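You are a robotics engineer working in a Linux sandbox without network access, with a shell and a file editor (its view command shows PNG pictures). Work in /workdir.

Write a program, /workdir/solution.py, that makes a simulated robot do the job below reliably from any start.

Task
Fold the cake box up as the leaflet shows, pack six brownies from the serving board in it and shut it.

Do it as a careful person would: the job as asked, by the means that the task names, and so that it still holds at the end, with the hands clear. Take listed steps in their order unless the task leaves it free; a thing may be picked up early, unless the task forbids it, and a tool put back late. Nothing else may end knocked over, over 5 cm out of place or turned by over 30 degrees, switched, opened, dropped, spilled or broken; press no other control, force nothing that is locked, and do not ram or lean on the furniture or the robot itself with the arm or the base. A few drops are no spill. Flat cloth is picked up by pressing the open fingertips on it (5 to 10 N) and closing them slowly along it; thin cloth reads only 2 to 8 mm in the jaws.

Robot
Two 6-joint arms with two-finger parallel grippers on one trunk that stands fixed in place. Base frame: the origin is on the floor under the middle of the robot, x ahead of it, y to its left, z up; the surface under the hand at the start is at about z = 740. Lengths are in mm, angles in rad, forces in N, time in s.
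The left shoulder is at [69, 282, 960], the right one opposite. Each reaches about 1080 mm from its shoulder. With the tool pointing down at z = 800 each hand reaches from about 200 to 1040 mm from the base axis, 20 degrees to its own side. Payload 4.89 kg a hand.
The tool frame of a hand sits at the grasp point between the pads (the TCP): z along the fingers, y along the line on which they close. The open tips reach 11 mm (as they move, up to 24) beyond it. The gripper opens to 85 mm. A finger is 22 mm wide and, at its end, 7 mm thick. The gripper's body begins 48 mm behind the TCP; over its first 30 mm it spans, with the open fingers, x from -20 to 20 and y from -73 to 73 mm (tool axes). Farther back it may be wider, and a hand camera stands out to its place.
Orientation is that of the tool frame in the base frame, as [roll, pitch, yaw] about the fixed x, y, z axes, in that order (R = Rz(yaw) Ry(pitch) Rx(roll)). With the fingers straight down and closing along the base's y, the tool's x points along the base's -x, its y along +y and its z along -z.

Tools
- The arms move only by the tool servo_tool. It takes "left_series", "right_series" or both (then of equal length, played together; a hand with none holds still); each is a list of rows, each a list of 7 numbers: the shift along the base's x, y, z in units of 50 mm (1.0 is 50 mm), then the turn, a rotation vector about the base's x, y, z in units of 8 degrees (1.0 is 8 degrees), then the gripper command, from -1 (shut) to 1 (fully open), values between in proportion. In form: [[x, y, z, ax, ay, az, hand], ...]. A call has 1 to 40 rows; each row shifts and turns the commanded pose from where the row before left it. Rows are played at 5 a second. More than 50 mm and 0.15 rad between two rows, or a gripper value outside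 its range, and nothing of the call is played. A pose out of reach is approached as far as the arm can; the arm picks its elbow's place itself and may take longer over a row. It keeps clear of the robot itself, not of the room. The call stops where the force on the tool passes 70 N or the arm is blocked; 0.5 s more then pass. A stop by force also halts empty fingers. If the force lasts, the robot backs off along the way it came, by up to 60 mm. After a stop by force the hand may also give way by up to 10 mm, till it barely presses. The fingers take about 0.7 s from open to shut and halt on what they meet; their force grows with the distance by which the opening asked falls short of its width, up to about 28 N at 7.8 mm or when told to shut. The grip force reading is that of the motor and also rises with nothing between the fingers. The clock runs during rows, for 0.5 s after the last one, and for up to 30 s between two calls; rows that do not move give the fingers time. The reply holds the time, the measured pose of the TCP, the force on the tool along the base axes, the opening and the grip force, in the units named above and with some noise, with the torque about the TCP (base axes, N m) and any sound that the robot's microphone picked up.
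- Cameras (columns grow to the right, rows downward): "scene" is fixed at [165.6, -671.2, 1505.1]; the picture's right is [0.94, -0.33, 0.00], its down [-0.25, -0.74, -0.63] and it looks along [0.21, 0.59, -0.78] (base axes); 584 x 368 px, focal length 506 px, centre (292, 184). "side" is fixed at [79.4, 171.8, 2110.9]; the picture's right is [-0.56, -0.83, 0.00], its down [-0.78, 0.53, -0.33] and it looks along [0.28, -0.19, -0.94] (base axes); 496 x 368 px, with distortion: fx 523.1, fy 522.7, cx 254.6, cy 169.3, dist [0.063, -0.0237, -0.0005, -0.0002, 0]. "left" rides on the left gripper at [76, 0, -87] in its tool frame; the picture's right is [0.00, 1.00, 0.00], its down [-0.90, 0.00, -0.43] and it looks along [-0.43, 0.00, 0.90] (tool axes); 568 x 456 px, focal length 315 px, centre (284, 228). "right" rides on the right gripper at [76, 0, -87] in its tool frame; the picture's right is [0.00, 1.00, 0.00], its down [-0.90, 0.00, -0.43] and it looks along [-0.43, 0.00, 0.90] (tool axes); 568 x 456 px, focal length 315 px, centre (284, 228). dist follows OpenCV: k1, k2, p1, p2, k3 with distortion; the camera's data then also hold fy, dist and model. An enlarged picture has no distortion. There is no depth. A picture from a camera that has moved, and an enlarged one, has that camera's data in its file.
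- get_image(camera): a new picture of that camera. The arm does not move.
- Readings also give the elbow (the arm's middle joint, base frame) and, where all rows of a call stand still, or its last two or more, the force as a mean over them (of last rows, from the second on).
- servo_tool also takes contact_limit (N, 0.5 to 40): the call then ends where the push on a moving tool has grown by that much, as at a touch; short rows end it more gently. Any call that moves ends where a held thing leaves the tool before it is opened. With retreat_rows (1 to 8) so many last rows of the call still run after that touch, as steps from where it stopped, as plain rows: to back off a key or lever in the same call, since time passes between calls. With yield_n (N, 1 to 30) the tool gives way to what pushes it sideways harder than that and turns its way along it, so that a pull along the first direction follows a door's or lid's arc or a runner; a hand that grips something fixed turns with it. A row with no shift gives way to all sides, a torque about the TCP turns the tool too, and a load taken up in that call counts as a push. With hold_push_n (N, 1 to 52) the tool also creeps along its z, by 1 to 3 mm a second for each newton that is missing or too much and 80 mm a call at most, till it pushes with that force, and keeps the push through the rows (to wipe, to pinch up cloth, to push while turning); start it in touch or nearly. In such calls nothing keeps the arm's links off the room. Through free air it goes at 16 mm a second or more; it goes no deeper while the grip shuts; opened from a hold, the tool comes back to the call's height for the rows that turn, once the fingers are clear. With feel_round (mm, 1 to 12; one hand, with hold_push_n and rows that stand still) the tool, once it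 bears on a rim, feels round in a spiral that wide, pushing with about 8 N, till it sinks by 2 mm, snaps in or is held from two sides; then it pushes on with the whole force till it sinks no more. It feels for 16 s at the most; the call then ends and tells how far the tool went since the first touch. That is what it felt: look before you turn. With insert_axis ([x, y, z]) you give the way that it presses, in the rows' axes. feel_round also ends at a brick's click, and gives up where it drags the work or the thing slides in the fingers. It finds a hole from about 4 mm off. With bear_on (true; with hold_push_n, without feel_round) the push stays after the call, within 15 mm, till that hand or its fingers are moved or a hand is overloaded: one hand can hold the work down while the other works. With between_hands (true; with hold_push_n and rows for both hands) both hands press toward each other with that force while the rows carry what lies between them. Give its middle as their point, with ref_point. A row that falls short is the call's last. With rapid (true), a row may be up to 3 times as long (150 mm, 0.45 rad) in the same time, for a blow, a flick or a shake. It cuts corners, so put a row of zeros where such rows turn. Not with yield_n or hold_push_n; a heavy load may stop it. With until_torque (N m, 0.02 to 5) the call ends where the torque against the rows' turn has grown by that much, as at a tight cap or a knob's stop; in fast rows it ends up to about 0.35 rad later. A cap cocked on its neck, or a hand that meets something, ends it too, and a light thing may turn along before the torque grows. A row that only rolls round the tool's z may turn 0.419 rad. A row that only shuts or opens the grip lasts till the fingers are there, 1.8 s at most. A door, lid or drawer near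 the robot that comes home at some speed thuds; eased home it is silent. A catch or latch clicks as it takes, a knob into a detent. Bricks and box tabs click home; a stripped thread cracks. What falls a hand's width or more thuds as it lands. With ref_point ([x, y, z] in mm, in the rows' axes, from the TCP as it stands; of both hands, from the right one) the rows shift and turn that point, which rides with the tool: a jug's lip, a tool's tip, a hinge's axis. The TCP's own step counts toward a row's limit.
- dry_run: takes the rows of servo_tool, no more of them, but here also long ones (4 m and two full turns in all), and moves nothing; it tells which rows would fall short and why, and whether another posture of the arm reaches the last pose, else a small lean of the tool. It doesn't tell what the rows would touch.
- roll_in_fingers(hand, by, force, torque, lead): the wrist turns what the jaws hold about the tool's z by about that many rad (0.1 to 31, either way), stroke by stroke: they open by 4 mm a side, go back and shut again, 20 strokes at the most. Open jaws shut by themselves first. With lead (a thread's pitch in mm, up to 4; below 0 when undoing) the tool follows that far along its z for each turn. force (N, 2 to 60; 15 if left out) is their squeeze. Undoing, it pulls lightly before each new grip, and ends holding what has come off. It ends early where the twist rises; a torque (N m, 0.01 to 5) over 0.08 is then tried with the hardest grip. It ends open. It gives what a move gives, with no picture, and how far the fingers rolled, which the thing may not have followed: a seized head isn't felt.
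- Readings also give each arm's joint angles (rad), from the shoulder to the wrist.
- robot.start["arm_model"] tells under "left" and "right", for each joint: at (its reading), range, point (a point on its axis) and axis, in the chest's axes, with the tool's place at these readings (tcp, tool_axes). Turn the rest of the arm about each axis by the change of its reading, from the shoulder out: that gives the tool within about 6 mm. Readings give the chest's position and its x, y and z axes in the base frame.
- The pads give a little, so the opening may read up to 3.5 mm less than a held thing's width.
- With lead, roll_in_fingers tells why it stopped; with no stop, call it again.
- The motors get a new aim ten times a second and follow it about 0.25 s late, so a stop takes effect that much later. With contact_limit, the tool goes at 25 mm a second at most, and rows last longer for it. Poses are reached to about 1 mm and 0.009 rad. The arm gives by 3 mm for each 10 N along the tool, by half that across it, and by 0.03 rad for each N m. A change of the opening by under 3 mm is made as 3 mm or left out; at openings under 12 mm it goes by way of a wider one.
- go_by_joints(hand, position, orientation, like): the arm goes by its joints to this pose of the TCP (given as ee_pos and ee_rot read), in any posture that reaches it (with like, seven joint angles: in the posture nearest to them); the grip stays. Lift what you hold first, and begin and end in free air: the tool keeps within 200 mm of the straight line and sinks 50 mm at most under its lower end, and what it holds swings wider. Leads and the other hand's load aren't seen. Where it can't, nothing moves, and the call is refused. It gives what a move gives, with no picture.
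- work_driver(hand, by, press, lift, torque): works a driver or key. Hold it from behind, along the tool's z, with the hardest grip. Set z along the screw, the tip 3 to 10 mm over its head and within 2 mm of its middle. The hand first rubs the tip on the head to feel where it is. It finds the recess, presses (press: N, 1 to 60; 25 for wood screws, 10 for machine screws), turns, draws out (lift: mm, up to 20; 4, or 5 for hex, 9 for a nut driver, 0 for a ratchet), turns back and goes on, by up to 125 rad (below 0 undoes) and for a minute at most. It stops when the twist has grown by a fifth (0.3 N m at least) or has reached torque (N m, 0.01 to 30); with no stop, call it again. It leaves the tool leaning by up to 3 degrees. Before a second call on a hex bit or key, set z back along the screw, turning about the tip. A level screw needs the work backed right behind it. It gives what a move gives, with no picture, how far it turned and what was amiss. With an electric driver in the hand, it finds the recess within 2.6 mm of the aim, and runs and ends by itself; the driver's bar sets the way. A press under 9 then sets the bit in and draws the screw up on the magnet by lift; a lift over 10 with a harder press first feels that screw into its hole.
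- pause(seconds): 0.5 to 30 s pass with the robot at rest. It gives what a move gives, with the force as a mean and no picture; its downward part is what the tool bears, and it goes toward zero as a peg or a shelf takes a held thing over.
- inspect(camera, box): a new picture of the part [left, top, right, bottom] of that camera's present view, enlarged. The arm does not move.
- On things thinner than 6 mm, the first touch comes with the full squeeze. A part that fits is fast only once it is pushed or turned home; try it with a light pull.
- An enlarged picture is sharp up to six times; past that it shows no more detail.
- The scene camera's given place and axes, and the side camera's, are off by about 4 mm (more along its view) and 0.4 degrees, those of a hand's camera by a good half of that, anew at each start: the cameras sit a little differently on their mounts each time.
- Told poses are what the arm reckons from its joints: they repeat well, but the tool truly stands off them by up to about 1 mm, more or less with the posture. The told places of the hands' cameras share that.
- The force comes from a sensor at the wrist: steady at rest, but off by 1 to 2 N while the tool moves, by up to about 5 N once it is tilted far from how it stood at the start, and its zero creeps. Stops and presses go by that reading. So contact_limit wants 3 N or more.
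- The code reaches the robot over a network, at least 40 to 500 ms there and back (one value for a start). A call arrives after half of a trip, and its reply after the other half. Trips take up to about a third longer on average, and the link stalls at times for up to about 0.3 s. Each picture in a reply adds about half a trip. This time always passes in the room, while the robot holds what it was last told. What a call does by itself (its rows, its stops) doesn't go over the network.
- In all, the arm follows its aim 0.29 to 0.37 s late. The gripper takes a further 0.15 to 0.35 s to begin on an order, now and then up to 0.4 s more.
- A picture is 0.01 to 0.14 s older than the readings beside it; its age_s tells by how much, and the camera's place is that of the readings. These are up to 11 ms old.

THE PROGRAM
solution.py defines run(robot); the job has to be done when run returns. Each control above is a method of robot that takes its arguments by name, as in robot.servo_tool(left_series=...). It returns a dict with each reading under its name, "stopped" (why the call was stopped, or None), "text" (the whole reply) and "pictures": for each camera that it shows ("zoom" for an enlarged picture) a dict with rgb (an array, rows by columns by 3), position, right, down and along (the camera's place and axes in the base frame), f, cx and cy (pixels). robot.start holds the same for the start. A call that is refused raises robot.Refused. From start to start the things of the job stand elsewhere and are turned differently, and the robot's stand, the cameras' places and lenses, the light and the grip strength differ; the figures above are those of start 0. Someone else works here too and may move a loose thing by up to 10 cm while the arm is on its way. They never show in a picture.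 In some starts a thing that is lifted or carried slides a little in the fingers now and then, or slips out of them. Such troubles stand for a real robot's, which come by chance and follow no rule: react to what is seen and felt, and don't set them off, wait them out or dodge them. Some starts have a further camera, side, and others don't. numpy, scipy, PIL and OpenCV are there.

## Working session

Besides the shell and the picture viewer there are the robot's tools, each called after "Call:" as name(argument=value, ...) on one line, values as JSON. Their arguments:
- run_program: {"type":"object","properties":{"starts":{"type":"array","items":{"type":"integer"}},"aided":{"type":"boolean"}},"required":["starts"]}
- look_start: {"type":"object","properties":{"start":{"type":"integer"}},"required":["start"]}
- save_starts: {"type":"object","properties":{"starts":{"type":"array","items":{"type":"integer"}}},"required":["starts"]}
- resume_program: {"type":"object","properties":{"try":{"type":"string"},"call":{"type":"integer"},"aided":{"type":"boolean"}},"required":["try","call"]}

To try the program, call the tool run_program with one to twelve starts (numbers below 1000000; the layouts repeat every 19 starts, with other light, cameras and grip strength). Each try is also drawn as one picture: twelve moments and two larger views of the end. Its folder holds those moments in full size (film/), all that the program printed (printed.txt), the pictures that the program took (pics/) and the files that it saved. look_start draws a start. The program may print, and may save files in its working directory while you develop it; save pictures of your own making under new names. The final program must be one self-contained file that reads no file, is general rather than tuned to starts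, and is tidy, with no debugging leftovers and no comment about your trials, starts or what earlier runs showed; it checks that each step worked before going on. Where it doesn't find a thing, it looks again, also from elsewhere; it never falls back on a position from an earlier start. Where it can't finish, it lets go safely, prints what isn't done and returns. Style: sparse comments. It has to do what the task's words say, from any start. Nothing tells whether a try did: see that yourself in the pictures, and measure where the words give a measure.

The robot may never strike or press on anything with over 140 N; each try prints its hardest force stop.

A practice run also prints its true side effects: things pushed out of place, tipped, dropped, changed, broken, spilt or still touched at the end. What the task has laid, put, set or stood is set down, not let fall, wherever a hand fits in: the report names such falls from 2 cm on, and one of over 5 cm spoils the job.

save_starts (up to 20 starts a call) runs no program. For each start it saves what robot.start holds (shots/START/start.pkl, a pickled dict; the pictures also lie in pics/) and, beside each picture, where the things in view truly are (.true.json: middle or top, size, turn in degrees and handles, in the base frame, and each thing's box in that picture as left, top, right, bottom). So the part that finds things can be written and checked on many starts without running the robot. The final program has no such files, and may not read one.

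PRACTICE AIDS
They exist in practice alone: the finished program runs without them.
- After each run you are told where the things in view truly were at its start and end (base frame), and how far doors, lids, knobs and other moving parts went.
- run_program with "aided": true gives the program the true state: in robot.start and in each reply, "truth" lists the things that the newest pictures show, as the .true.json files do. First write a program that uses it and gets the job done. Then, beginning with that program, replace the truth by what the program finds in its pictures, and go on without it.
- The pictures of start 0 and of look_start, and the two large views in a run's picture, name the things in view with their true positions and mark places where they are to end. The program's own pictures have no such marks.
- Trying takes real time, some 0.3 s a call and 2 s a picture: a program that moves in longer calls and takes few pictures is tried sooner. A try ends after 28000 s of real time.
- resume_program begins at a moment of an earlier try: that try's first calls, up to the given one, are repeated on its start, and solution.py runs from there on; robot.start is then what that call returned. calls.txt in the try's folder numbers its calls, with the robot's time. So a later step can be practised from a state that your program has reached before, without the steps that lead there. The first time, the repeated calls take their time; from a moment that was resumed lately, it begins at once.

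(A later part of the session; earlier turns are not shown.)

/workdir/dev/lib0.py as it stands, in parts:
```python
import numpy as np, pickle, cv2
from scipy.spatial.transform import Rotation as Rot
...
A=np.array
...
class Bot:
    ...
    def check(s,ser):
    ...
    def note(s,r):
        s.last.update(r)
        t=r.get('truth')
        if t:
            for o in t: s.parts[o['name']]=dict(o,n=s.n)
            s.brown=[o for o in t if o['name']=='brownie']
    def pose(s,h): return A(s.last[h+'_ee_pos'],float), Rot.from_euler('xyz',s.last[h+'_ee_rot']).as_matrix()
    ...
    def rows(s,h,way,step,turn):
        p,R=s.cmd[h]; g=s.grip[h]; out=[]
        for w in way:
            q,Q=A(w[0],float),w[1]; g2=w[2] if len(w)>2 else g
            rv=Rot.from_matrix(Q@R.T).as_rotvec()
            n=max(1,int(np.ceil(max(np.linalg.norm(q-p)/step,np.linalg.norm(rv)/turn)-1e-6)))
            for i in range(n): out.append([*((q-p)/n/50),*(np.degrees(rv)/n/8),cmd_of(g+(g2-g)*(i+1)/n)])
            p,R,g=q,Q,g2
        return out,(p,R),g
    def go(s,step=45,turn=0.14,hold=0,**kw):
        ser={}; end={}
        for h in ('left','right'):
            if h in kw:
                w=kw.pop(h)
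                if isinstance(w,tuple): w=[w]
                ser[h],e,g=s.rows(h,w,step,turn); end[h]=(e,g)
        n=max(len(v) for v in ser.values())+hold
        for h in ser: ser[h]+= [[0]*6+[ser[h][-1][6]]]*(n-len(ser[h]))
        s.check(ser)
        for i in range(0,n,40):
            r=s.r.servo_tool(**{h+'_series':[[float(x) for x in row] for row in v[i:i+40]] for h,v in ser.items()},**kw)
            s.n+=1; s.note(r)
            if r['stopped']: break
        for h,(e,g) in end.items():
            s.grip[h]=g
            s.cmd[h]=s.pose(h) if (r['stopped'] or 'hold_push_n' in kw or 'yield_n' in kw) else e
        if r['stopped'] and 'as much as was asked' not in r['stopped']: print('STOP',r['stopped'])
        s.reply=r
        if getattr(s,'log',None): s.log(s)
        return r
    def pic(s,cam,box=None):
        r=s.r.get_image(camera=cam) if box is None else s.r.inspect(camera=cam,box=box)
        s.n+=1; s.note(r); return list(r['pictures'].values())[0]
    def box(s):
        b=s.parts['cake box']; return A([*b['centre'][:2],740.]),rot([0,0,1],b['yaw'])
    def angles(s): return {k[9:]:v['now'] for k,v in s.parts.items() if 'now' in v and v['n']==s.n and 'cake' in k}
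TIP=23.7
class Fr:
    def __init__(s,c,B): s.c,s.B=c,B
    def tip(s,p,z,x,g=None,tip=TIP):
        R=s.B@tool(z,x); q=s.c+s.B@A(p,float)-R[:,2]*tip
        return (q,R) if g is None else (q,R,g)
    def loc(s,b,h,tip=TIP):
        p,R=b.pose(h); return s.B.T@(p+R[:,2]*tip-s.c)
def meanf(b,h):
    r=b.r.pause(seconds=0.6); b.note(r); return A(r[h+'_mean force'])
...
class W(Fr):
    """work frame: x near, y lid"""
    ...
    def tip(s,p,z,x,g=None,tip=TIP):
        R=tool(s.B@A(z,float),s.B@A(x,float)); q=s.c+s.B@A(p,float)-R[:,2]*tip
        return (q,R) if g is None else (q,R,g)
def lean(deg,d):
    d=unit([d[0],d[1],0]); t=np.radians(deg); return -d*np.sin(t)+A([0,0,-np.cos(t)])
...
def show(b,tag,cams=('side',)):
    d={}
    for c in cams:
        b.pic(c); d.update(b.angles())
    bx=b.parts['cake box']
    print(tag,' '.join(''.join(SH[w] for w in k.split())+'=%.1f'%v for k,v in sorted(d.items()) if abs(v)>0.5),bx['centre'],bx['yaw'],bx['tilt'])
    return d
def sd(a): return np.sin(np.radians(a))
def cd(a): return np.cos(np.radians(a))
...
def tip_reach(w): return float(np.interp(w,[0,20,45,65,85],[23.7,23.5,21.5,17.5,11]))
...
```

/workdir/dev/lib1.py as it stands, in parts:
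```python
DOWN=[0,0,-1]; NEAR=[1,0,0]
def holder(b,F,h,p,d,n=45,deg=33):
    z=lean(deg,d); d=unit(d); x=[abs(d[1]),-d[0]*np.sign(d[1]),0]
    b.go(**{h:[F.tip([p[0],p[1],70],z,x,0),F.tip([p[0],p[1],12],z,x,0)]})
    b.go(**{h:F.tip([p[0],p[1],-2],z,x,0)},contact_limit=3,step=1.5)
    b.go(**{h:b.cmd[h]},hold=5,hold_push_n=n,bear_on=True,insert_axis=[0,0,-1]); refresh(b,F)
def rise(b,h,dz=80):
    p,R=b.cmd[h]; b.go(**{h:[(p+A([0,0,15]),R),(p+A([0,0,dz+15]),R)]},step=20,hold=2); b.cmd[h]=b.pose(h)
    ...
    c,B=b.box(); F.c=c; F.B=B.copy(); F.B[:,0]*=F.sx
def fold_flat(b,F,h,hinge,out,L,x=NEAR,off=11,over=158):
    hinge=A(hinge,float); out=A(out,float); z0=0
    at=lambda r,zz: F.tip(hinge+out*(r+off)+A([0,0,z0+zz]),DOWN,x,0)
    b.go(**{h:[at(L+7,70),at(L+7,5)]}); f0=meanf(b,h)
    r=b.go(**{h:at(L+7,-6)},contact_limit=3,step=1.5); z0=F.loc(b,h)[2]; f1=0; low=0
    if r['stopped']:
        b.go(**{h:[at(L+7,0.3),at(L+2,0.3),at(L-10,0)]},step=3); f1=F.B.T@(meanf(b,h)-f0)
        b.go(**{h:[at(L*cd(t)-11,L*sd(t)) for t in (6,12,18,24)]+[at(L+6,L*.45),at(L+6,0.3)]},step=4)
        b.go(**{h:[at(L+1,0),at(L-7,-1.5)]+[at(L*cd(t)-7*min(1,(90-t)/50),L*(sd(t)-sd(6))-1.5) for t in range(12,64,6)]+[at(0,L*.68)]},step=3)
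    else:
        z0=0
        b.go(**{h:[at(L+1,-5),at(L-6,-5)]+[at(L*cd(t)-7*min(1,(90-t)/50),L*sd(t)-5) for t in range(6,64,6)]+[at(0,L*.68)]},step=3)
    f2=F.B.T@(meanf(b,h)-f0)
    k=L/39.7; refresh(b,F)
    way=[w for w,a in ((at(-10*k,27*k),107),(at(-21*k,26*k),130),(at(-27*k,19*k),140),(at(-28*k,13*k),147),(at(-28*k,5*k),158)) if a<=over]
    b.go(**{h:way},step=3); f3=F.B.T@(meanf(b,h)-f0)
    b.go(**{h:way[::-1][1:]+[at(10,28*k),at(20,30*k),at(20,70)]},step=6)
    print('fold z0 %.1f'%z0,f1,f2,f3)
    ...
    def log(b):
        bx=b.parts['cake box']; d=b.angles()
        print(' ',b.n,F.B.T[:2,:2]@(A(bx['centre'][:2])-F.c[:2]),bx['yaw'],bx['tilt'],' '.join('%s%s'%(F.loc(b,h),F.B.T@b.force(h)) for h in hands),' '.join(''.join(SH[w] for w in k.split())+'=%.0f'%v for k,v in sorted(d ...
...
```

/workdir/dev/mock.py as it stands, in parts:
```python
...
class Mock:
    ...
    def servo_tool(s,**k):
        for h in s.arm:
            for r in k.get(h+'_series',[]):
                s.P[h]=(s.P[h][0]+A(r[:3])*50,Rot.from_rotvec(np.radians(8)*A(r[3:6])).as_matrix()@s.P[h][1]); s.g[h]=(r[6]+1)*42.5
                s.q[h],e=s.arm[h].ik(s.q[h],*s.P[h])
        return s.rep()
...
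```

```bash
cd /workdir/dev; cat e9.py; echo ------; cat e11.py; echo -----; cat e13.py; echo ----; cat mock.py; cat mk.sh
```

```text
def run(robot):
    b=Bot(robot); F=W(b); a,h=F.A,F.Bh
    b.go(**{h:F.tip([0,100,150],DOWN,NEAR,0),a:F.tip([-140,-100,150],DOWN,NEAR,0)}); b.pic(a)
    drag(b,F,h,[0,40],A([-32,45,0]),10)
    for s in (-1,1):
        holder(b,F,h,[-42*s,30],[-0.3*s,0.9],n=50)
        fold_flat(b,F,a,[81.3*s,-15,0],[s,0,0],39.7)
        state(b,'side',[a]); b.go(**{a:F.tip([100*s,-120,100],DOWN,NEAR,0)}); rise(b,h)
    b.go(**{h:F.tip([-100,150,120],DOWN,NEAR,0)})
    holder(b,F,a,[0,-45],[0,-1],n=25)
    for s in (-1,1): ear(b,F,h,s,1); state(b,'ear',[h])
    rise(b,a); b.go(**{a:F.tip([100,-150,120],DOWN,NEAR,0)})
    holder(b,F,h,[0,50],[0,1],n=40)
    for s in (1,-1): ear(b,F,a,s,-1); nudge(b,F,a,s,-50); state(b,'ear',[a])
    b.go(**{a:F.tip([0,-150,120],DOWN,NEAR,0)})
    state(b,'end',[a])
------
def chain(b):
    P=b.parts; g=lambda k:P['cake box '+k]['now'] if 'cake box '+k in P and P['cake box '+k]['n']==b.n else np.nan
    return ' '.join('%s=%.0f'%(k[:1]+k.split()[-1][:1],g(k)) for k in ('front wall','wall top','inner wall','left front ear','right front ear','left side','right side') if g(k)==g(k))
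def uz(F,u,z,lam=0,w=0,off=0):
    """pose: point `off` inward of the tip centre is at (u,z)"""
    return F.tip([0,-86.5-u-off*cd(lam),z-off*sd(lam)],lean(lam,[0,-1]),NEAR,w,tip=tip_reach(w))
def run(robot):
    b=Bot(robot); F=W(b); a,h=F.A,F.Bh
    at=lambda u,zz,lam=0: F.tip([0,-86.5-u-11*cd(lam),zz-11*sd(lam)],lean(lam,[0,-1]),[0,1,0],0)
    b.go(**{a:[at(90,60),at(90,5)]}); f0=meanf(b,a)
    b.go(**{a:at(90,-6)},contact_limit=3,step=1.5); z0=F.loc(b,a)[2]
    def rep(t):
        f=F.B.T@(meanf(b,a)-f0); q=F.loc(b,a)
        print(t,'u%.1f z%.1f w%.0f f%s'%(-q[1]-86.5,q[2]-z0,b.last[a+'_gripper_width'],f),chain(b))
    b.go(**{a:[at(90,z0+.3),at(83-7,z0)]+[at((76-6*t/40)*cd(t),z0+(76-6*t/40)*sd(t)) for t in range(5,41,5)]+[at(92,48),at(90,z0+1)]},step=4); rep('st1')
    b.pic('side')
    for u,z in [(78,3),(70,13),(58,22),(40,28),(25,27),(14,22)]:
        b.go(**{a:at(u,z0+z)},step=4); rep((u,z))
    b.go(**{a:[at(25,z0+27),at(55,z0+27),at(55,z0+0.3)]},step=8); rep('rel')
    L=40.5
    for t in (0,12,24,36,48,60,75):
        b.go(**{a:at(L*cd(t)-7*min(1,(90-t)/50),z0+L*sd(t)-1.5-4*t/60)},step=4); rep(t)
    b.go(**{a:[at(50,z0+34),at(90,z0+90)]},step=8); rep('rel')
    def po(P,O):
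        d=A(O,float)-P; w=np.linalg.norm(d); l=np.degrees(np.arctan2(-d[1],d[0]))
        return uz(F,P[0],z0+P[1],l,w,w/2)
    oo=lambda O,l,w:po(A(O)+w*A([-cd(l),sd(l)]),O)
    b.go(**{a:oo((85,60),50,84)},hold=3)
    for O in [(45,16),(22,22),(10,26)]:
        b.go(**{a:oo(O,50,84)},step=5); rep(O)
    for P,O in [((-22,62),(10,26)),((-22,50),(9,26)),((-24,40),(6,24)),((-25,31),(3,20)),((-22,22),(2,17)),((-15,15),(1.5,14)),((-8,14),(1,14))]:
        b.go(**{a:po(P,O)},step=3,hold=3); rep(P)
        t=b.reply['text']
        if 'click' in t or 'sound' in t: print(t[-300:])
    b.go(**{a:uz(F,-3.4,z0+14,0,30)},hold=3); rep('open')
    b.go(**{a:uz(F,-3.4,z0+90,0,30)},hold=3); rep('up')
    b.pic('side'); b.pic(a); b.pic(h)
-----
def chain(b):
    P=b.parts; g=lambda k:P['cake box '+k]['now'] if 'cake box '+k in P and P['cake box '+k]['n']==b.n else np.nan
    return ' '.join('%s=%.0f'%(k[:1]+k.split()[-1][:1],g(k)) for k in ('front wall','wall top','inner wall','left front ear','right front ear','left side','right side') if g(k)==g(k))
def uz(F,u,z,lam=0,w=0,off=0):
    """pose: point `off` inward of the tip centre is at (u,z)"""
    return F.tip([0,-86.5-u-off*cd(lam),z-off*sd(lam)],lean(lam,[0,-1]),NEAR,w,tip=tip_reach(w))
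def run(robot):
    b=Bot(robot); F=W(b); a,h=F.A,F.Bh
    z0=-0.2; f0=meanf(b,a)
    def rep(t):
        f=F.B.T@(meanf(b,a)-f0); q=F.loc(b,a,tip_reach(b.last[a+'_gripper_width']))
        print(t,'u%.1f z%.1f w%.0f f%s'%(-q[1]-86.5,q[2]-z0,b.last[a+'_gripper_width'],f),chain(b))
    def po(P,O):
        d=A(O,float)-P; w=np.linalg.norm(d); l=np.degrees(np.arctan2(-d[1],d[0]))
        return uz(F,P[0],z0+P[1],l,w,w/2)
    oo=lambda O,l,w:po(A(O)+w*A([-cd(l),sd(l)]),O)
    b.go(**{a:oo((85,60),50,84)},hold=3)
    for O in [(45,16),(22,22),(3,26)]:
        b.go(**{a:oo(O,50,84)},step=5); rep(O)
    for P,O in [((-20,60),(3,26)),((-20,50),(3,26)),((-21,42),(2,24)),((-22,33),(1,20)),((-20,24),(1,17)),((-14,16),(1,14)),((-8,14),(1,14))]:
        b.go(**{a:po(P,O)},step=3,hold=3); rep(P)
        t=b.reply['text']
        if 'click' in t or 'sound' in t: print(t[-300:])
    b.go(**{a:uz(F,-3.4,z0+14,0,30)},hold=3); rep('open')
    b.go(**{a:uz(F,-3.4,z0+90,0,30)},hold=3); rep('up')
    b.pic('side'); b.pic(a); b.pic(h)
----
import sys,pickle,json,numpy as np,importlib.util,traceback
from scipy.spatial.transform import Rotation as Rot
A=np.array
def truth(s):
    t={}
    for cam in ['scene','side','left','right']:
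        for o in json.load(open(f'/workdir/shots/{s}/pics/000_{cam}.true.json'))['things']: t[o['name']+(str(o['centre']) if o['name']=='brownie' else '')]=o
    return list(t.values())
class Mock:
    class Refused(Exception): pass
    def __init__(s,n,S):
        s.start=pickle.load(open(f'/workdir/shots/{n}/start.pkl','rb')); s.start['truth']=truth(n); s.S=S
        s.arm={h:S.Arm(s.start['arm_model'][h],A([0,0,960.])) for h in ('left','right')}
        s.q={h:A(s.start[h+'_joint angles'])[S.Arm.J] for h in s.arm}; s.g={h:85 for h in s.arm}
        s.P={h:(A(s.start[h+'_ee_pos']),Rot.from_euler('xyz',s.start[h+'_ee_rot']).as_matrix()) for h in s.arm}
    def rep(s):
        r={'stopped':None,'text':'','time':0,'truth':s.start['truth'],'pictures':{'x':None}}
        for h in s.arm:
            r[h+'_ee_pos']=s.P[h][0]; r[h+'_ee_rot']=Rot.from_matrix(s.P[h][1]).as_euler('xyz'); r[h+'_gripper_width']=s.g[h]; r[h+'_grasp_force']=0
            r[h+'_joint angles']=np.insert(s.q[h],2,0); r[h+'_contact_force']=r[h+'_mean force']=r[h+'_moment']=[0,0,0]
        return r
    def servo_tool(s,**k):
        for h in s.arm:
            for r in k.get(h+'_series',[]):
                s.P[h]=(s.P[h][0]+A(r[:3])*50,Rot.from_rotvec(np.radians(8)*A(r[3:6])).as_matrix()@s.P[h][1]); s.g[h]=(r[6]+1)*42.5
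                s.q[h],e=s.arm[h].ik(s.q[h],*s.P[h])
        return s.rep()
    def pause(s,**k): return s.rep()
    get_image=inspect=pause
if __name__=='__main__':
    import io,contextlib
    sp=importlib.util.spec_from_file_location('S','/workdir/solution.py'); S=importlib.util.module_from_spec(sp); sp.loader.exec_module(S)
    for n in sys.argv[1:]:
        o=io.StringIO()
        with contextlib.redirect_stdout(o):
            try: S.run(Mock(int(n),S))
            except Exception as e: print('CHECK EXC',[(f.name,f.lineno,f.line[:70]) for f in traceback.extract_tb(e.__traceback__) if f.name not in('go','check','<module>')],repr(e))
        print(n,'\n'.join(l for l in o.getvalue().split('\n') if l.startswith('CHECK')))
#!/bin/bash
cd /workdir/dev; cat "$@" > ../solution.py
```

```bash
cd /workdir; ls runs/036_start4 runs/036_start4/* | head -50; cat runs/036_start4/printed.txt; ls pics start0/pics; cat dev/mont.py
```

```text
runs/036_start4/calls.txt
runs/036_start4/film.png
runs/036_start4/printed.txt
runs/036_start4/solution.py

runs/036_start4:
calls.txt
film
film.png
pics
printed.txt
solution.py

runs/036_start4/film:
00_155s.png
01_171s.png
02_181s.png
03_181s.png
04_193s.png
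05_204s.png
06_215s.png
07_227s.png
08_240s.png
09_240s.png
10_253s.png
11_260s.png

runs/036_start4/pics:
171_side.json
171_side.png
172_left.json
172_left.png
173_right.json
173_right.png
(45, 16) u19.2 z47.4 w84 f[1.8 0.1 0.7] fw=38 wt=68 iw=4 le=86 re=84
(22, 22) u-3.5 z53.6 w84 f[ 2.1 -1.1 -0.1] fw=43 wt=68 iw=4 le=86 re=84
(3, 26) u-21.2 z58.5 w85 f[ 1.2 -5.3  1.2] fw=76 wt=67 iw=4 le=89 re=87
(-20, 60) u-6.0 z43.0 w42 f[ 0.9 -1.8  0.7] fw=79 wt=62 iw=3 le=89 re=87
(-20, 50) u-6.5 z38.8 w32 f[ 0.5 -1.4  3.3] fw=84 wt=70 iw=5 le=101 re=98
(-21, 42) u-8.2 z36.0 w30 f[ 2.3 -0.1  7.3] fw=85 wt=80 iw=8 le=108 re=103
STOP stopped in row 3 (left hand): the held thing left the tool; the commanded pose is now the measured one
(-22, 33) u-7.8 z33.4 w27 f[ 1.2 -2.   3.5] fw=85 wt=93 iw=6 le=107 re=101
(-20, 24) u-9.6 z33.5 w26 f[  8.5 -12.6  35.6] fw=88 wt=91 iw=13 le=108 re=103
(-14, 16) u-9.5 z34.1 w24 f[ 9.8 -5.9 49.4] fw=88 wt=84 iw=28 le=105 re=102
(-8, 14) u-7.4 z20.9 w18 f[ 1.8  0.2 21.3] fw=90 wt=99 iw=55 le=90 re=90
open u-6.0 z12.9 w30 f[-0.8  1.5  3.8] fw=89 wt=98 iw=53 le=90 re=90
up u-5.4 z88.2 w30 f[ 0.2 -0.5  0.5] fw=52 wt=71 iw=29 re=84 rs=82
pics:

start0/pics:
000_left.json
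000_left.png
000_right.json
000_right.png
000_scene.json
000_scene.png
000_side.json
000_side.png
import sys,cv2,numpy as np,glob,os
# usage: mont.py out cols width files...
out=sys.argv[1]; cols=int(sys.argv[2]); W=int(sys.argv[3]); fs=sys.argv[4:]
ims=[]
for f in fs:
    im=cv2.imread(f); h=int(W*0.75); s=min(W/im.shape[1],h/im.shape[0])
    im=cv2.resize(im,None,fx=s,fy=s,interpolation=cv2.INTER_AREA if s<1 else cv2.INTER_CUBIC)
    c=np.zeros((h,W,3),np.uint8); c[:im.shape[0],:im.shape[1]]=im[:h,:W]
    cv2.putText(c,os.path.basename(f)[:-4],(3,14),0,0.5,(0,255,255),1); ims.append(c)
while len(ims)%cols: ims.append(ims[0]*0)
cv2.imwrite(out,np.vstack([np.hstack(ims[i:i+cols]) for i in range(0,len(ims),cols)]))
```

View /workdir/start0/pics/000_scene.png

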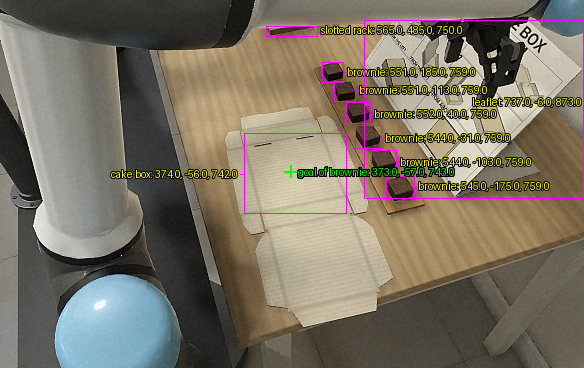

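```bash
cd /workdir; python3 dev/mont.py /tmp/m.png 2 700 runs/036_start4/pics/172_left.png runs/036_start4/pics/173_right.png runs/036_start4/film/08_240s.png runs/036_start4/film/10_253s.png
```

```text
(no output)
```

View /tmp/m.png

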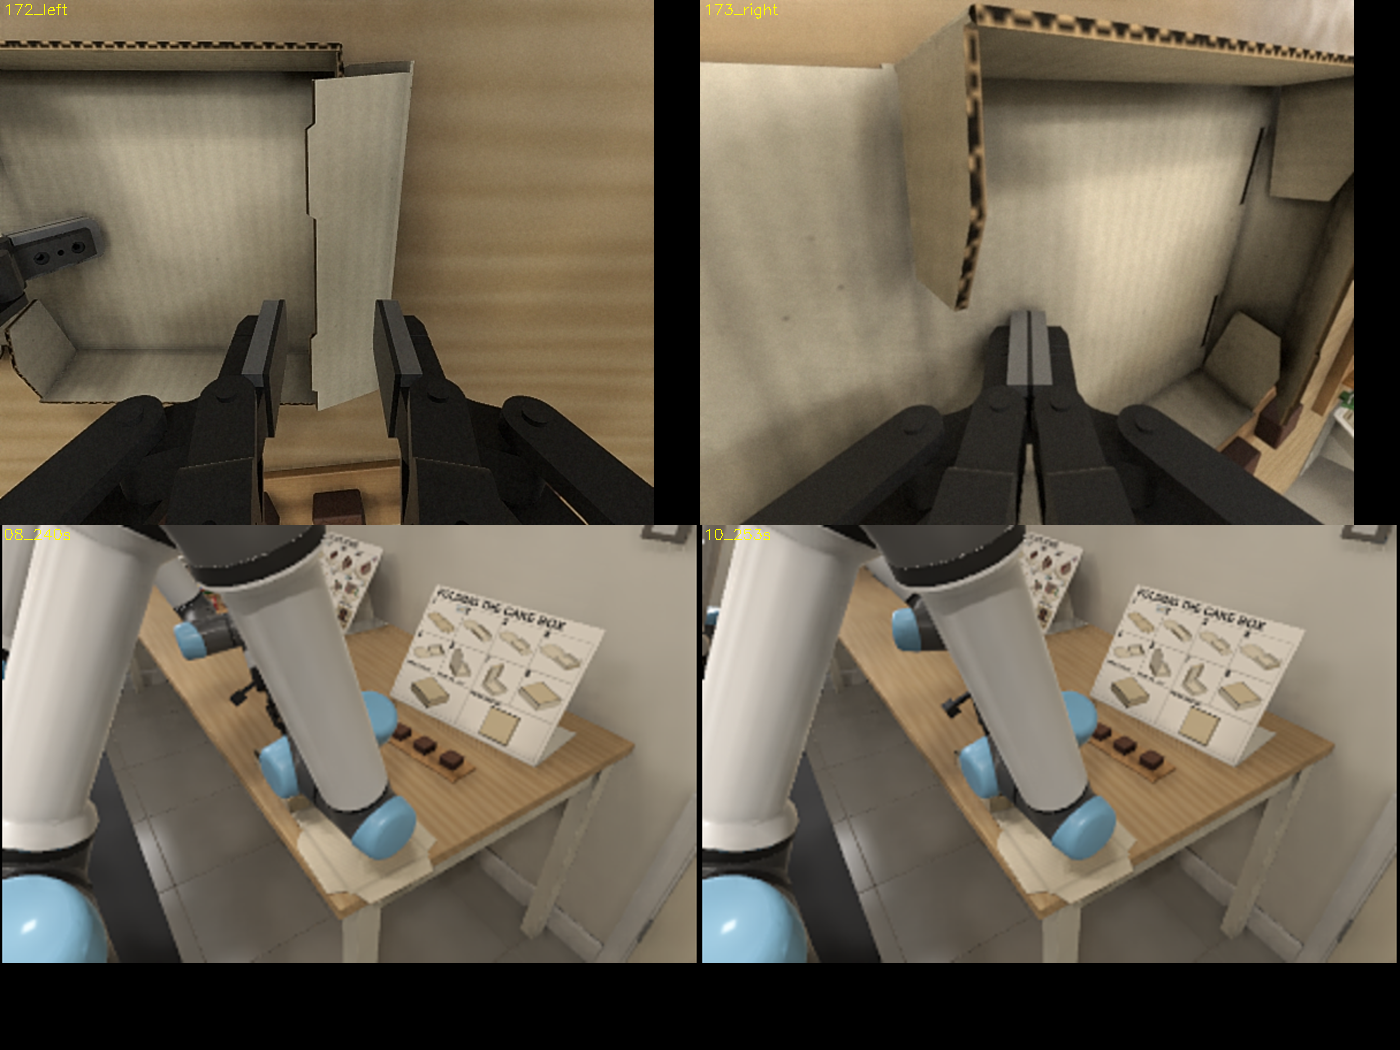

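```bash
cd /workdir/dev; python3 - <<'E'
s=open('lib0.py').read()
old=s[s.index("    def go(s,step=45"):s.index("    def pic(s,cam")]
new='''    def go(s,step=45,turn=0.14,hold=0,**kw):
        ways={h:kw.pop(h) for h in ('left','right') if h in kw}
        ways={h:[w] if isinstance(w,tuple) else list(w) for h,w in ways.items()}
        for attempt in range(6):
            ser={}; end={}; idx={}
            for h,w in ways.items():
                ser[h],e,g,idx[h]=s.rows(h,w,step,turn); end[h]=(e,g)
            n=max(len(v) for v in ser.values())+hold
            for h in ser: ser[h]+= [[0]*6+[ser[h][-1][6]]]*(n-len(ser[h]))
            s.check(ser)
            for i in range(0,n,40):
                r=s.r.servo_tool(**{h+'_series':[[float(x) for x in row] for row in v[i:i+40]] for h,v in ser.items()},**kw)
                s.n+=1; s.note(r)
                if r['stopped']: break
            for h,(e,g) in end.items():
                s.grip[h]=g
                s.cmd[h]=s.pose(h) if (r['stopped'] or 'hold_push_n' in kw or 'yield_n' in kw) else e
            snd=[l for l in r['text'].split('\\n') if 'sound' in l or 'click' in l]
            if snd: print('SOUND',snd)
            if not (r['stopped'] and 'left the tool' in r['stopped']): break
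            k=i+int(re.search(r'row (\\d+)',r['stopped']).group(1))-1
            print('left-tool',k)
            for h in ways:
                s.grip[h]=(ser[h][k][6]+1)*42.5; ways[h]=ways[h][idx[h][min(k,len(idx[h])-1)]:]
        if r['stopped'] and 'as much as was asked' not in r['stopped']: print('STOP',r['stopped'])
        s.reply=r
        if getattr(s,'log',None): s.log(s)
        return r
'''
s=s.replace(old,new).replace("import numpy as np, pickle, cv2","import numpy as np, pickle, cv2, re")
s=s.replace("""g=s.grip[h]; out=[]
        for w in way:""","""g=s.grip[h]; out=[]; idx=[]
        for j,w in enumerate(way):""").replace("            p,R,g=q,Q,g2\n        return out,(p,R),g","            p,R,g=q,Q,g2; idx+=[j]*n\n        return out,(p,R),g,idx")
open('lib0.py','w').write(s)
s=open('lib1.py').read().replace('over=158','over=147')
s+='''
def chain(b):
    P=b.parts; g=lambda k:P['cake box '+k]['now'] if 'cake box '+k in P and P['cake box '+k]['n']==b.n else np.nan
    return ' '.join('%s=%.0f'%(k[:1]+k.split()[-1][:1],g(k)) for k in ('front wall','wall top','inner wall','left front ear','right front ear','left side','right side') if g(k)==g(k))
def uz(F,u,z,lam=0,w=0,off=0):
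    return F.tip([0,-86.5-u-off*cd(lam),z-off*sd(lam)],lean(lam,[0,-1]),NEAR,w,tip=tip_reach(w))
'''
open('lib1.py','w').write(s)
E
cat > e14.py <<'E'
def run(robot):
    b=Bot(robot); F=W(b); a,h=F.A,F.Bh
    z0=-0.2; f0=meanf(b,a)
    def rep(t):
        f=F.B.T@(meanf(b,a)-f0); q=F.loc(b,a,tip_reach(b.last[a+'_gripper_width']))
        print(t,'u%.1f z%.1f w%.0f g%.0f f%s'%(-q[1]-86.5,q[2]-z0,b.last[a+'_gripper_width'],b.last[a+'_grasp_force'],f),chain(b))
    def po(P,O):
        d=A(O,float)-P; w=np.linalg.norm(d); l=np.degrees(np.arctan2(-d[1],d[0]))
        return uz(F,P[0],z0+P[1],l,w,w/2)
    oo=lambda O,l,w:po(A(O)+w*A([-cd(l),sd(l)]),O)
    b.go(**{a:oo((85,60),50,84)},hold=3)
    b.go(**{a:[oo(O,50,84) for O in [(45,16),(22,22),(3,26)]]},step=5); rep('O')
    for P,O in [((-21,61),(3,26)),((-27,50),(3,24)),((-31,40),(3,22)),((-31,30),(2,18)),((-28,21),(1,14)),((-23,12),(1,10)),((-18,7),(1,7)),((-10,6),(1,6)),((-4,6),(-3,6))]:
        b.go(**{a:po(P,O)},step=3,hold=3); rep(P)
    b.go(**{a:uz(F,-3.5,z0+6,0,30)},hold=3); rep('open')
    b.go(**{a:uz(F,-3.4,z0+90,0,30)},hold=3); rep('up')
    b.pic(h)
E
./mk.sh lib0.py lib1.py e14.py
```

```text
(no output)
```

Call:
resume_program(try="035_start4", call=110, aided=true)

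```text
start 4: the program ran to its end; ended at 261 s after 27 calls; force stops 0; side effects: brownie box is still touched; picture: runs/037_start4/film.png
truly, at the start (base frame, mm): cake box middle [506.0, -77.0, 741.0], turned 174.0 degrees; brownie middle [724.0, 91.0, 759.0], turned -87.0 degrees; cake box inside top [506.0, -79.0, 743.0], turned 174.0 degrees; brownie middle [760.0, -194.0, 759.0], turned -81.0 degrees; brownie middle [735.0, 20.0, 759.0], turned -82.0 degrees; brownie middle [713.0, 163.0, 759.0], turned -80.0 degrees; brownie middle [738.0, -52.0, 759.0], turned -78.0 degrees; brownie middle [749.0, -123.0, 759.0], turned -85.0 degrees; cake box left lid wing middle [577.0, -295.0, 741.0], turned to 0.0 degrees (shut 90.0, open 0.0); cake box left back ear middle [596.0, -192.0, 741.0], turned to 0.0 degrees (shut 90.0, open 0.0); cake box lid middle [486.0, -284.0, 741.0], turned to 0.0 degrees (shut 90.0, open 0.0); cake box lid flap middle [476.0, -380.0, 741.0], turned to 0.0 degrees (shut 90.0, open 0.0); cake box back wall middle [496.0, -183.0, 741.0], turned to -0.0 degrees (shut 90.0, open 0.0); cake box left side middle [607.0, -87.0, 741.0], turned to 0.0 degrees (shut 90.0, open 0.0); cake box right lid wing middle [394.0, -277.0, 741.0], turned to 0.0 degrees (shut 90.0, open 0.0); snowman head middle [753.0, 413.0, 767.0], turned -90.0 degrees
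truly, at the end (base frame, mm): cake box middle [497.0, -60.0, 741.0], turned 178.0 degrees; brownie middle [724.0, 91.0, 759.0], turned -87.0 degrees; cake box inside top [497.0, -62.0, 743.0], turned 178.0 degrees; brownie middle [760.0, -194.0, 759.0], turned -81.0 degrees; brownie middle [735.0, 20.0, 759.0], turned -82.0 degrees; brownie middle [713.0, 163.0, 759.0], turned -80.0 degrees; brownie middle [738.0, -52.0, 759.0], turned -78.0 degrees; brownie middle [749.0, -123.0, 759.0], turned -85.0 degrees; cake box back wall middle [493.0, -167.0, 741.0], turned to 0.6 degrees (shut 90.0, open 0.0); cake box right back ear middle [434.0, -143.0, 761.0], turned to 86.1 degrees (shut 90.0, open 0.0); cake box left back ear middle [554.0, -148.0, 761.0], turned to 84.5 degrees (shut 90.0, open 0.0); cake box wall top middle [501.0, 23.0, 781.0], turned to 81.7 degrees (shut 90.0, open 0.0); cake box inner wall middle [500.0, 19.0, 762.0], turned to 97.1 degrees (shut 90.0, open 0.0); cake box front wall middle [501.0, 26.0, 761.0], turned to 89.3 degrees (shut 90.0, open 0.0); cake box right side middle [415.0, -57.0, 761.0], turned to 88.3 degrees (shut 90.0, open 0.0); cake box left side middle [579.0, -64.0, 761.0], turned to 88.3 degrees (shut 90.0, open 0.0)
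truly, parts that move: cake box left lid wing turns from 90 (shut) to 0 (open) degrees: 0 at the start, 0 to 0 on the way, 0 at the end; cake box left back ear turns from 90 (shut) to 0 (open) degrees: 0 at the start, 0 to 84.5 on the way, 84.5 at the end; cake box lid turns from 90 (shut) to 0 (open) degrees: 0 at the start, 0 to 0 on the way, 0 at the end; cake box lid flap turns from 90 (shut) to 0 (open) degrees: 0 at the start, 0 to 0 on the way, 0 at the end; cake box back wall turns from 90 (shut) to 0 (open) degrees: -0 at the start, -0 to 0.6 on the way, 0.6 at the end; cake box left side turns from 90 (shut) to 0 (open) degrees: 0 at the start, 0 to 88.3 on the way, 88.3 at the end; cake box right lid wing turns from 90 (shut) to 0 (open) degrees: 0 at the start, 0 to 0 on the way, 0 at the end; cake box right back ear turns from 90 (shut) to 0 (open) degrees: 86.1 at the start, 86.1 to 86.1 on the way, 86.1 at the end
O u-21.1 z58.3 w85 g3 f[ 1.2 -5.   1.6] fw=76 wt=67 iw=4 le=88 re=86
(-21, 61) u-7.0 z42.9 w42 g1 f[ 1.5 -1.9  0.9] fw=80 wt=61 iw=3 le=90 re=89
(-27, 50) u-10.2 z37.7 w40 g1 f[ 0.6 -0.6  4. ] fw=83 wt=74 iw=7 le=102 re=99
(-31, 40) u-12.2 z32.4 w40 g2 f[ 1.3 -0.5  4.7] fw=88 wt=84 iw=10 le=112 re=107
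(-31, 30) u-13.1 z30.4 w37 g4 f[ 2.5 -2.2 16.1] fw=89 wt=90 iw=11 le=114 re=109
(-28, 21) u-14.0 z31.3 w34 g13 f[ 7.5 -1.8 32.8] fw=89 wt=85 iw=21 le=111 re=108
(-23, 12) u-9.5 z11.3 w24 g2 f[-0.7 -1.1  7.4] fw=88 wt=84 iw=70 le=89 re=89
(-18, 7) u-7.6 z8.9 w21 g4 f[ 0.6 -0.3  7.1] fw=88 wt=88 iw=73 le=89 re=89
(-10, 6) u-5.3 z9.0 w16 g16 f[2.4 4.6 9.3] fw=88 wt=77 iw=92 le=89 re=89
(-4, 6) u-2.3 z8.6 w9 g23 f[-0.3 -2.2  9.9] fw=90 wt=74 iw=106 le=90 re=90
SOUND ['heard: click, click']
open u-2.0 z5.0 w30 g0 f[ 0.2 -0.3  0.9] fw=89 wt=82 iw=97 le=90 re=90
up u-1.8 z89.5 w30 g0 f[ 0.4 -0.6  0.1] fw=89 wt=82 iw=97 ls=88 rs=88
```

```bash
cd /workdir; tail -4 runs/037_start4/calls.txt | cut -c1-150
cd dev; cat > lib2.py <<'E'
Z0={}
def lift(b,F,h,hinge,out,L,x=NEAR,tail=(),off=11):
    hinge=A(hinge,float); out=A(out,float); z0=0
    at=lambda r,zz: F.tip(hinge+out*(r+off)+A([0,0,z0+zz]),DOWN,x,0)
    b.go(**{h:[at(L+7,70),at(L+7,5)]}); f0=meanf(b,h)
    r=b.go(**{h:at(L+7,-6)},contact_limit=3,step=1.5)
    if r['stopped']: z0=Z0[h]=F.loc(b,h)[2]; low=0.3
    else: z0=Z0.get(h,0); low=-5
    k=L/39.7
    b.go(**{h:[at(L+7,low),at(L+2,low),at(L-10,low-0.3)]},step=3); f1=F.B.T@(meanf(b,h)-f0)
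    b.go(**{h:[at(L*cd(t)-11,L*sd(t)) for t in (6,12,18,24)]+[at(L+6,L*.45),at(L+6,0.4)]},step=4); s1=b.angles()
    b.go(**{h:[at(L+1,0.3),at(L-7,0)]+[at(L*cd(t)-7*min(1,(90-t)/50),L*(sd(t)-sd(6))-1.5) for t in range(12,64,6)]+[at(0,L*.68)]},step=3)
    f2=F.B.T@(meanf(b,h)-f0); s2=b.angles()
    way=[at(*w) for w in tail]
    b.go(**{h:way},step=3); f3=F.B.T@(meanf(b,h)-f0); s3=b.angles()
    b.go(**{h:way[::-1][1:]+[at(10,28*k),at(25,30*k),at(25,70)]},step=6); s4=b.angles()
    key=max(s3,key=lambda n:s3[n]-s1.get(n,999))
    print('lift z0 %.1f low %.1f'%(z0,low),f1,f2,f3,key,[s.get(key) for s in (s1,s2,s3,s4)])
E
cat > e15.py <<'E'
def lidframe(b,F):
    l=b.parts['cake box lid']; c=A([*l['centre'][:2],740.]); return c
def run(robot):
    b=Bot(robot); F=W(b); a,h=F.A,F.Bh
    b.go(**{a:F.tip([0,-120,90],DOWN,NEAR,0)})
    rise(b,h); holder(b,F,h,[0,110],[0,1],n=30)
    Y=[0,1,0]
    def tip(t,pre=4,e=24):
        C=A([86.6,1.5])+(174.6-pre)*A([-cd(t),sd(t)])+e*A([sd(t),cd(t)])
        return F.tip([0,C[0]-11,C[1]],DOWN,Y,0)
    b.go(**{a:[F.tip([0,-115,90],DOWN,Y,0),tip(0,-10)]}); f0=meanf(b,a)
    for ts in ([0],[5,10,15],[20,25,30,35,40,45],[50,55,60,65,70],[75,80,85,90],[80,70,60,50,40]):
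        b.go(**{a:[tip(t) for t in ts]},step=8); print(ts[-1],F.B.T@(meanf(b,a)-f0),b.parts['cake box']['tilt'],b.angles().get('back wall'),b.angles().get('lid'))
    b.go(**{a:[tip(40,-25),F.tip([0,-60,220],DOWN,Y,0)]}); show(b,'tipped',['side'])
    rise(b,h); show(b,'free',['side'])
    def keep(b,F): pass
    global refresh
    refresh=keep
    b.go(**{a:F.tip([100,-20,240],DOWN,NEAR,0),h:F.tip([0,260,100],lean(33,[0,1]),NEAR,0)})
    for s in (1,-1):
        holder(b,F,h,[-42*s,245],[-0.3*s,0.9],n=50)
        b.go(**{a:F.tip([130*s,190,220],DOWN,NEAR,0)})
        lift(b,F,a,[77*s,190,0],[s,0,0],31.5,tail=[(-8,21),(-17,20),(-23,15),(-26,9),(-28,2)])
        b.go(**{a:F.tip([130*s,100,240],DOWN,NEAR,0)}); rise(b,h); show(b,'wing',['side'])
E
./mk.sh lib0.py lib1.py lib2.py e15.py
```

```text
134 258.0 s pause
135 259.8 s servo_tool
136 260.9 s pause
137 261.0 s get_image
```

Call:
resume_program(try="037_start4", call=137, aided=true)

```text
start 4: the program ran to its end; ended at 389 s after 60 calls; force stops 0; side effects: brownie box lid is still touched; picture: runs/038_start4/film.png
truly, at the start (base frame, mm): cake box middle [506.0, -77.0, 741.0], turned 174.0 degrees; brownie middle [724.0, 91.0, 759.0], turned -87.0 degrees; cake box inside top [506.0, -79.0, 743.0], turned 174.0 degrees; brownie middle [760.0, -194.0, 759.0], turned -81.0 degrees; brownie middle [735.0, 20.0, 759.0], turned -82.0 degrees; brownie middle [713.0, 163.0, 759.0], turned -80.0 degrees; brownie middle [738.0, -52.0, 759.0], turned -78.0 degrees; brownie middle [749.0, -123.0, 759.0], turned -85.0 degrees; cake box left lid wing middle [577.0, -295.0, 741.0], turned to 0.0 degrees (shut 90.0, open 0.0); cake box left back ear middle [596.0, -192.0, 741.0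], turned to 0.0 degrees (shut 90.0, open 0.0); cake box lid middle [486.0, -284.0, 741.0], turned to 0.0 degrees (shut 90.0, open 0.0); cake box lid flap middle [476.0, -380.0, 741.0], turned to 0.0 degrees (shut 90.0, open 0.0); cake box back wall middle [496.0, -183.0, 741.0], turned to -0.0 degrees (shut 90.0, open 0.0); cake box left side middle [607.0, -87.0, 741.0], turned to 0.0 degrees (shut 90.0, open 0.0); cake box right lid wing middle [394.0, -277.0, 741.0], turned to 0.0 degrees (shut 90.0, open 0.0); snowman head middle [753.0, 413.0, 767.0], turned -90.0 degrees
truly, at the end (base frame, mm): cake box middle [499.0, -58.0, 743.0], turned 177.0 degrees; brownie middle [724.0, 91.0, 759.0], turned -87.0 degrees; cake box inside top [499.0, -60.0, 745.0], turned 177.0 degrees; brownie middle [760.0, -194.0, 759.0], turned -81.0 degrees; brownie middle [735.0, 20.0, 759.0], turned -82.0 degrees; brownie middle [713.0, 163.0, 759.0], turned -80.0 degrees; brownie middle [738.0, -52.0, 759.0], turned -78.0 degrees; brownie middle [749.0, -123.0, 759.0], turned -85.0 degrees; cake box lid flap middle [486.0, -342.0, 832.0], turned to 1.1 degrees (shut 90.0, open 0.0); cake box right lid wing middle [398.0, -252.0, 794.0], turned to 1.3 degrees (shut 90.0, open 0.0); cake box lid middle [490.0, -254.0, 792.0], turned to -1.5 degrees (shut 90.0, open 0.0); cake box left lid wing middle [566.0, -254.0, 807.0], turned to 94.3 degrees (shut 90.0, open 0.0); cake box back wall middle [494.0, -163.0, 750.0], turned to 27.0 degrees (shut 90.0, open 0.0); cake box right back ear middle [436.0, -141.0, 761.0], turned to 85.5 degrees (shut 90.0, open 0.0); cake box left back ear middle [555.0, -147.0, 761.0], turned to 84.0 degrees (shut 90.0, open 0.0); cake box left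 side middle [581.0, -63.0, 763.0], turned to 88.4 degrees (shut 90.0, open 0.0)
truly, parts that move: cake box left lid wing turns from 90 (shut) to 0 (open) degrees: 0 at the start, 0 to 172 on the way, 94.3 at the end; cake box left back ear turns from 90 (shut) to 0 (open) degrees: 0 at the start, 0 to 89.5 on the way, 84 at the end; cake box lid turns from 90 (shut) to 0 (open) degrees: 0 at the start, -2.5 to 0.8 on the way, -1.5 at the end; cake box lid flap turns from 90 (shut) to 0 (open) degrees: 0 at the start, 0 to 1.1 on the way, 1.1 at the end; cake box back wall turns from 90 (shut) to 0 (open) degrees: -0 at the start, -0.1 to 89.7 on the way, 27 at the end; cake box left side turns from 90 (shut) to 0 (open) degrees: 0 at the start, 0 to 88.4 on the way, 88.4 at the end; cake box right lid wing turns from 90 (shut) to 0 (open) degrees: 0 at the start, 0 to 1.7 on the way, 1.3 at the end; cake box right back ear turns from 90 (shut) to 0 (open) degrees: 86.1 at the start, 85.5 to 89.5 on the way, 85.5 at the end
0 [  0.4 -11.9   2.7] 0 -0.1 None
15 [ 1.3 -9.2  2.1] 15 14.7 None
45 [ 0.2 -6.   5.2] 45 45.0 None
70 [ 2.1 -2.7  7.3] 70 70.1 None
90 [ 1.6 -0.7  7.2] 90 89.7 None
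40 [ 1.9 -5.9  6.2] 40 40.4 None
tipped bw=34.5 fw=89.3 Lbe=84.1 lid=0.8 Rbe=85.6 wtop=82.0 [496.0, -76.0, 791.0] 178.0 35
free bw=35.8 Lside=88.4 Rbe=85.6 Rside=88.4 [497.0, -59.0, 741.0] 178.0 0
lift z0 0.0 low -5.0 [39.  -3.7  7.5] [ 0.5 -0.1 -0. ] [ 0.2  0.1 -0.1] left lid wing [0.5, 0.6, 0.6, 0.6]
wing bw=28.3 Lbe=84.0 Llidwing=0.6 lid=-1.6 lidflap=1.1 Rbe=85.5 Rlidwing=1.3 Rside=88.4 [504.0, -59.0, 746.0] 177.0 3
lift z0 -0.4 low 0.3 [-23.7   0.5  -0.2] [-4.5 -0.8  0.8] [-2.7 -2.3  7.6] left lid wing [3.5, 88.6, 172.0, 94.3]
wing bw=27.0 Lbe=84.0 Llidwing=94.3 Lside=88.4 lid=-1.5 lidflap=1.1 Rbe=85.5 Rlidwing=1.3 Rside=88.4 [499.0, -58.0, 743.0] 177.0 1
```

View /workdir/runs/038_start4/film.png

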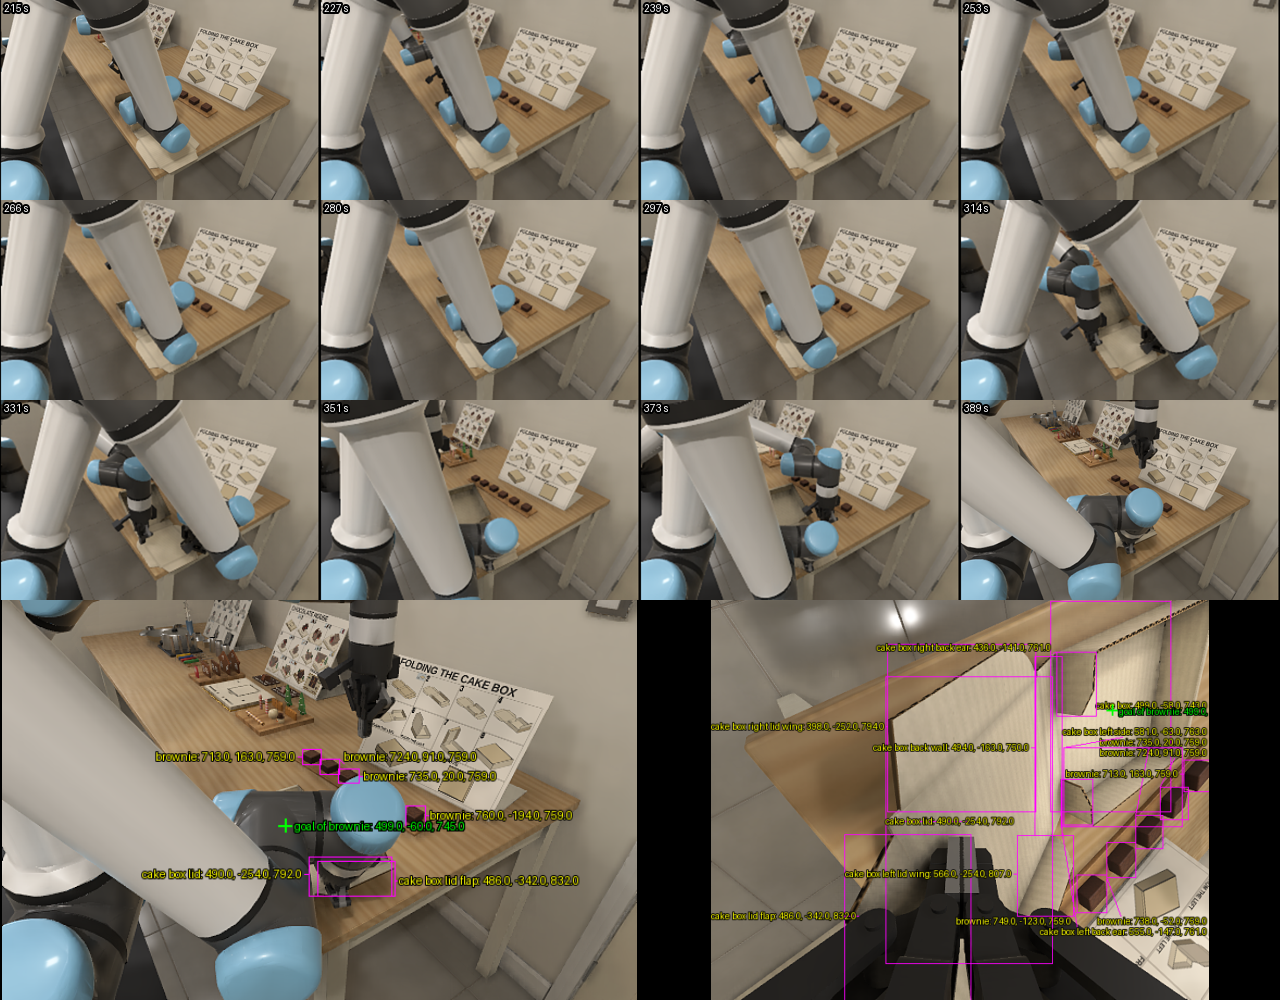

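```bash
cd /workdir; grep -n get_image runs/038_start4/calls.txt | tail -5; cd dev; cat > lib2.py <<'E'
Z0={}
def refresh(b,F):
    c,B=b.box(); F.B=B.copy(); F.B[:,0]*=F.sx; F.c=c+F.B[:,1]*86.6*(cd(b.parts['cake box']['tilt'])-1)
def lift(b,F,h,hinge,out,L,x=NEAR,tail=(),off=11):
    hinge=A(hinge,float); out=A(out,float); z0=0; dr=0
    at=lambda r,zz: F.tip(hinge+out*(r+dr+off)+A([0,0,z0+zz]),DOWN,x,0)
    b.go(**{h:[at(L+8,70),at(L+8,5)]}); f0=meanf(b,h)
    r=b.go(**{h:at(L+8,-5)},contact_limit=3,step=1.5)
    if r['stopped']: z0=Z0[h]=F.loc(b,h)[2]; low=0.3
    else: z0=Z0.get(h,0); low=-5
    b.go(**{h:at(L+8,max(low,1) if low<0 else .5)})
    r=b.go(**{h:at(L-12,1 if low<0 else .5)},contact_limit=4,step=1.5)
    f=(meanf(b,h)-f0)@(F.B@out); dr=(F.loc(b,h)-hinge)@out-off-L
    print('edge %.1f f %.1f'%(dr,f),r['stopped'] is not None)
    if low<0:
        b.go(**{h:at(L+2,1)}); r=b.go(**{h:at(L+2,-5)},contact_limit=3,step=1.5)
        if r['stopped']: z0=F.loc(b,h)[2]; low=0.3
    k=L/39.7
    b.go(**{h:[at(L,low),at(L-10,low-0.3)]},step=3); f1=F.B.T@(meanf(b,h)-f0)
    b.go(**{h:[at(L*cd(t)-11,L*sd(t)) for t in (6,12,18,24)]+[at(L+6,L*.45),at(L+6,0.6)]},step=4); s1=b.angles()
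    b.go(**{h:[at(L+1,0.5),at(L-7,0)]+[at(L*cd(t)-7*min(1,(90-t)/50),L*(sd(t)-sd(6))-1.5) for t in range(12,64,6)]+[at(0,L*.68)]},step=3)
    f2=F.B.T@(meanf(b,h)-f0); s2=b.angles()
    way=[at(*w) for w in tail]
    b.go(**{h:way},step=3); f3=F.B.T@(meanf(b,h)-f0); s3=b.angles()
    b.go(**{h:way[::-1][1:]+[at(10,28*k),at(25,30*k),at(25,70)]},step=6); s4=b.angles()
    key=max(s3,key=lambda n:s3[n]-s1.get(n,999))
    print('lift z0 %.1f low %.1f'%(z0,low),f1,f2,f3,key,[s.get(key) for s in (s1,s2,s3,s4)])
E
cat > e16.py <<'E'
def run(robot):
    b=Bot(robot); F=W(b); refresh(b,F); a,h=F.A,F.Bh
    p,R=b.cmd[h]; b.go(**{h:(p+A([0,0,40]),R)},step=2); b.go(**{h:(p+A([0,0,160])+F.B[:,1]*60,R)},step=15,hold=2); b.cmd[h]=b.pose(h)
    b.go(**{h:F.tip([130,270,180],DOWN,NEAR,0)}); show(b,'free',['side']); refresh(b,F)
    z=lean(33,[0,-1]); arc=lambda t,s=78:F.tip([0,86.6+s*cd(t),s*sd(t)+7],z,NEAR,0)
    b.go(**{a:[F.tip([0,100,160],z,NEAR,0),arc(45)]}); b.go(**{a:[arc(t) for t in (35,25,15,5)]},step=5)
    b.go(**{a:F.tip([0,164.6,-2],z,NEAR,0)},contact_limit=3,step=1.5)
    b.go(**{a:b.cmd[a]},hold=5,hold_push_n=50,bear_on=True,insert_axis=[0,0,-1]); show(b,'held',[h]); refresh(b,F)
    for s in (-1,1):
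        lift(b,F,h,[77*s,220,0],[s,0,0],31.5,tail=[(-8,21),(-17,20),(-23,15),(-26,9),(-28,2)]); refresh(b,F)
        b.go(**{h:[F.tip([115*s,260,90],DOWN,NEAR,0)]})
    Y=[0,1,0]
    b.go(**{h:F.tip([0,340,90],DOWN,Y,0)}); b.pic(h)
    lift(b,F,h,[0,288.8,0],[0,1,0],30.2,x=Y,tail=[(-1,20)])
    b.go(**{h:F.tip([60,400,160],DOWN,NEAR,0)})
    p,R=b.cmd[a]; b.go(**{a:(p+A([0,0,20]),R)},step=4); b.cmd[a]=b.pose(a); b.go(**{a:[arc(t) for t in (15,25,35,45)]+[F.tip([0,60,160],z,NEAR,0)]},step=5)
    show(b,'end',['side',a])
E
./mk.sh lib0.py lib1.py lib2.py e16.py
```

```text
137:137 261.0 s get_image
158:158 299.3 s get_image
160:160 301.5 s get_image
179:179 346.7 s get_image
197:197 388.9 s get_image
```

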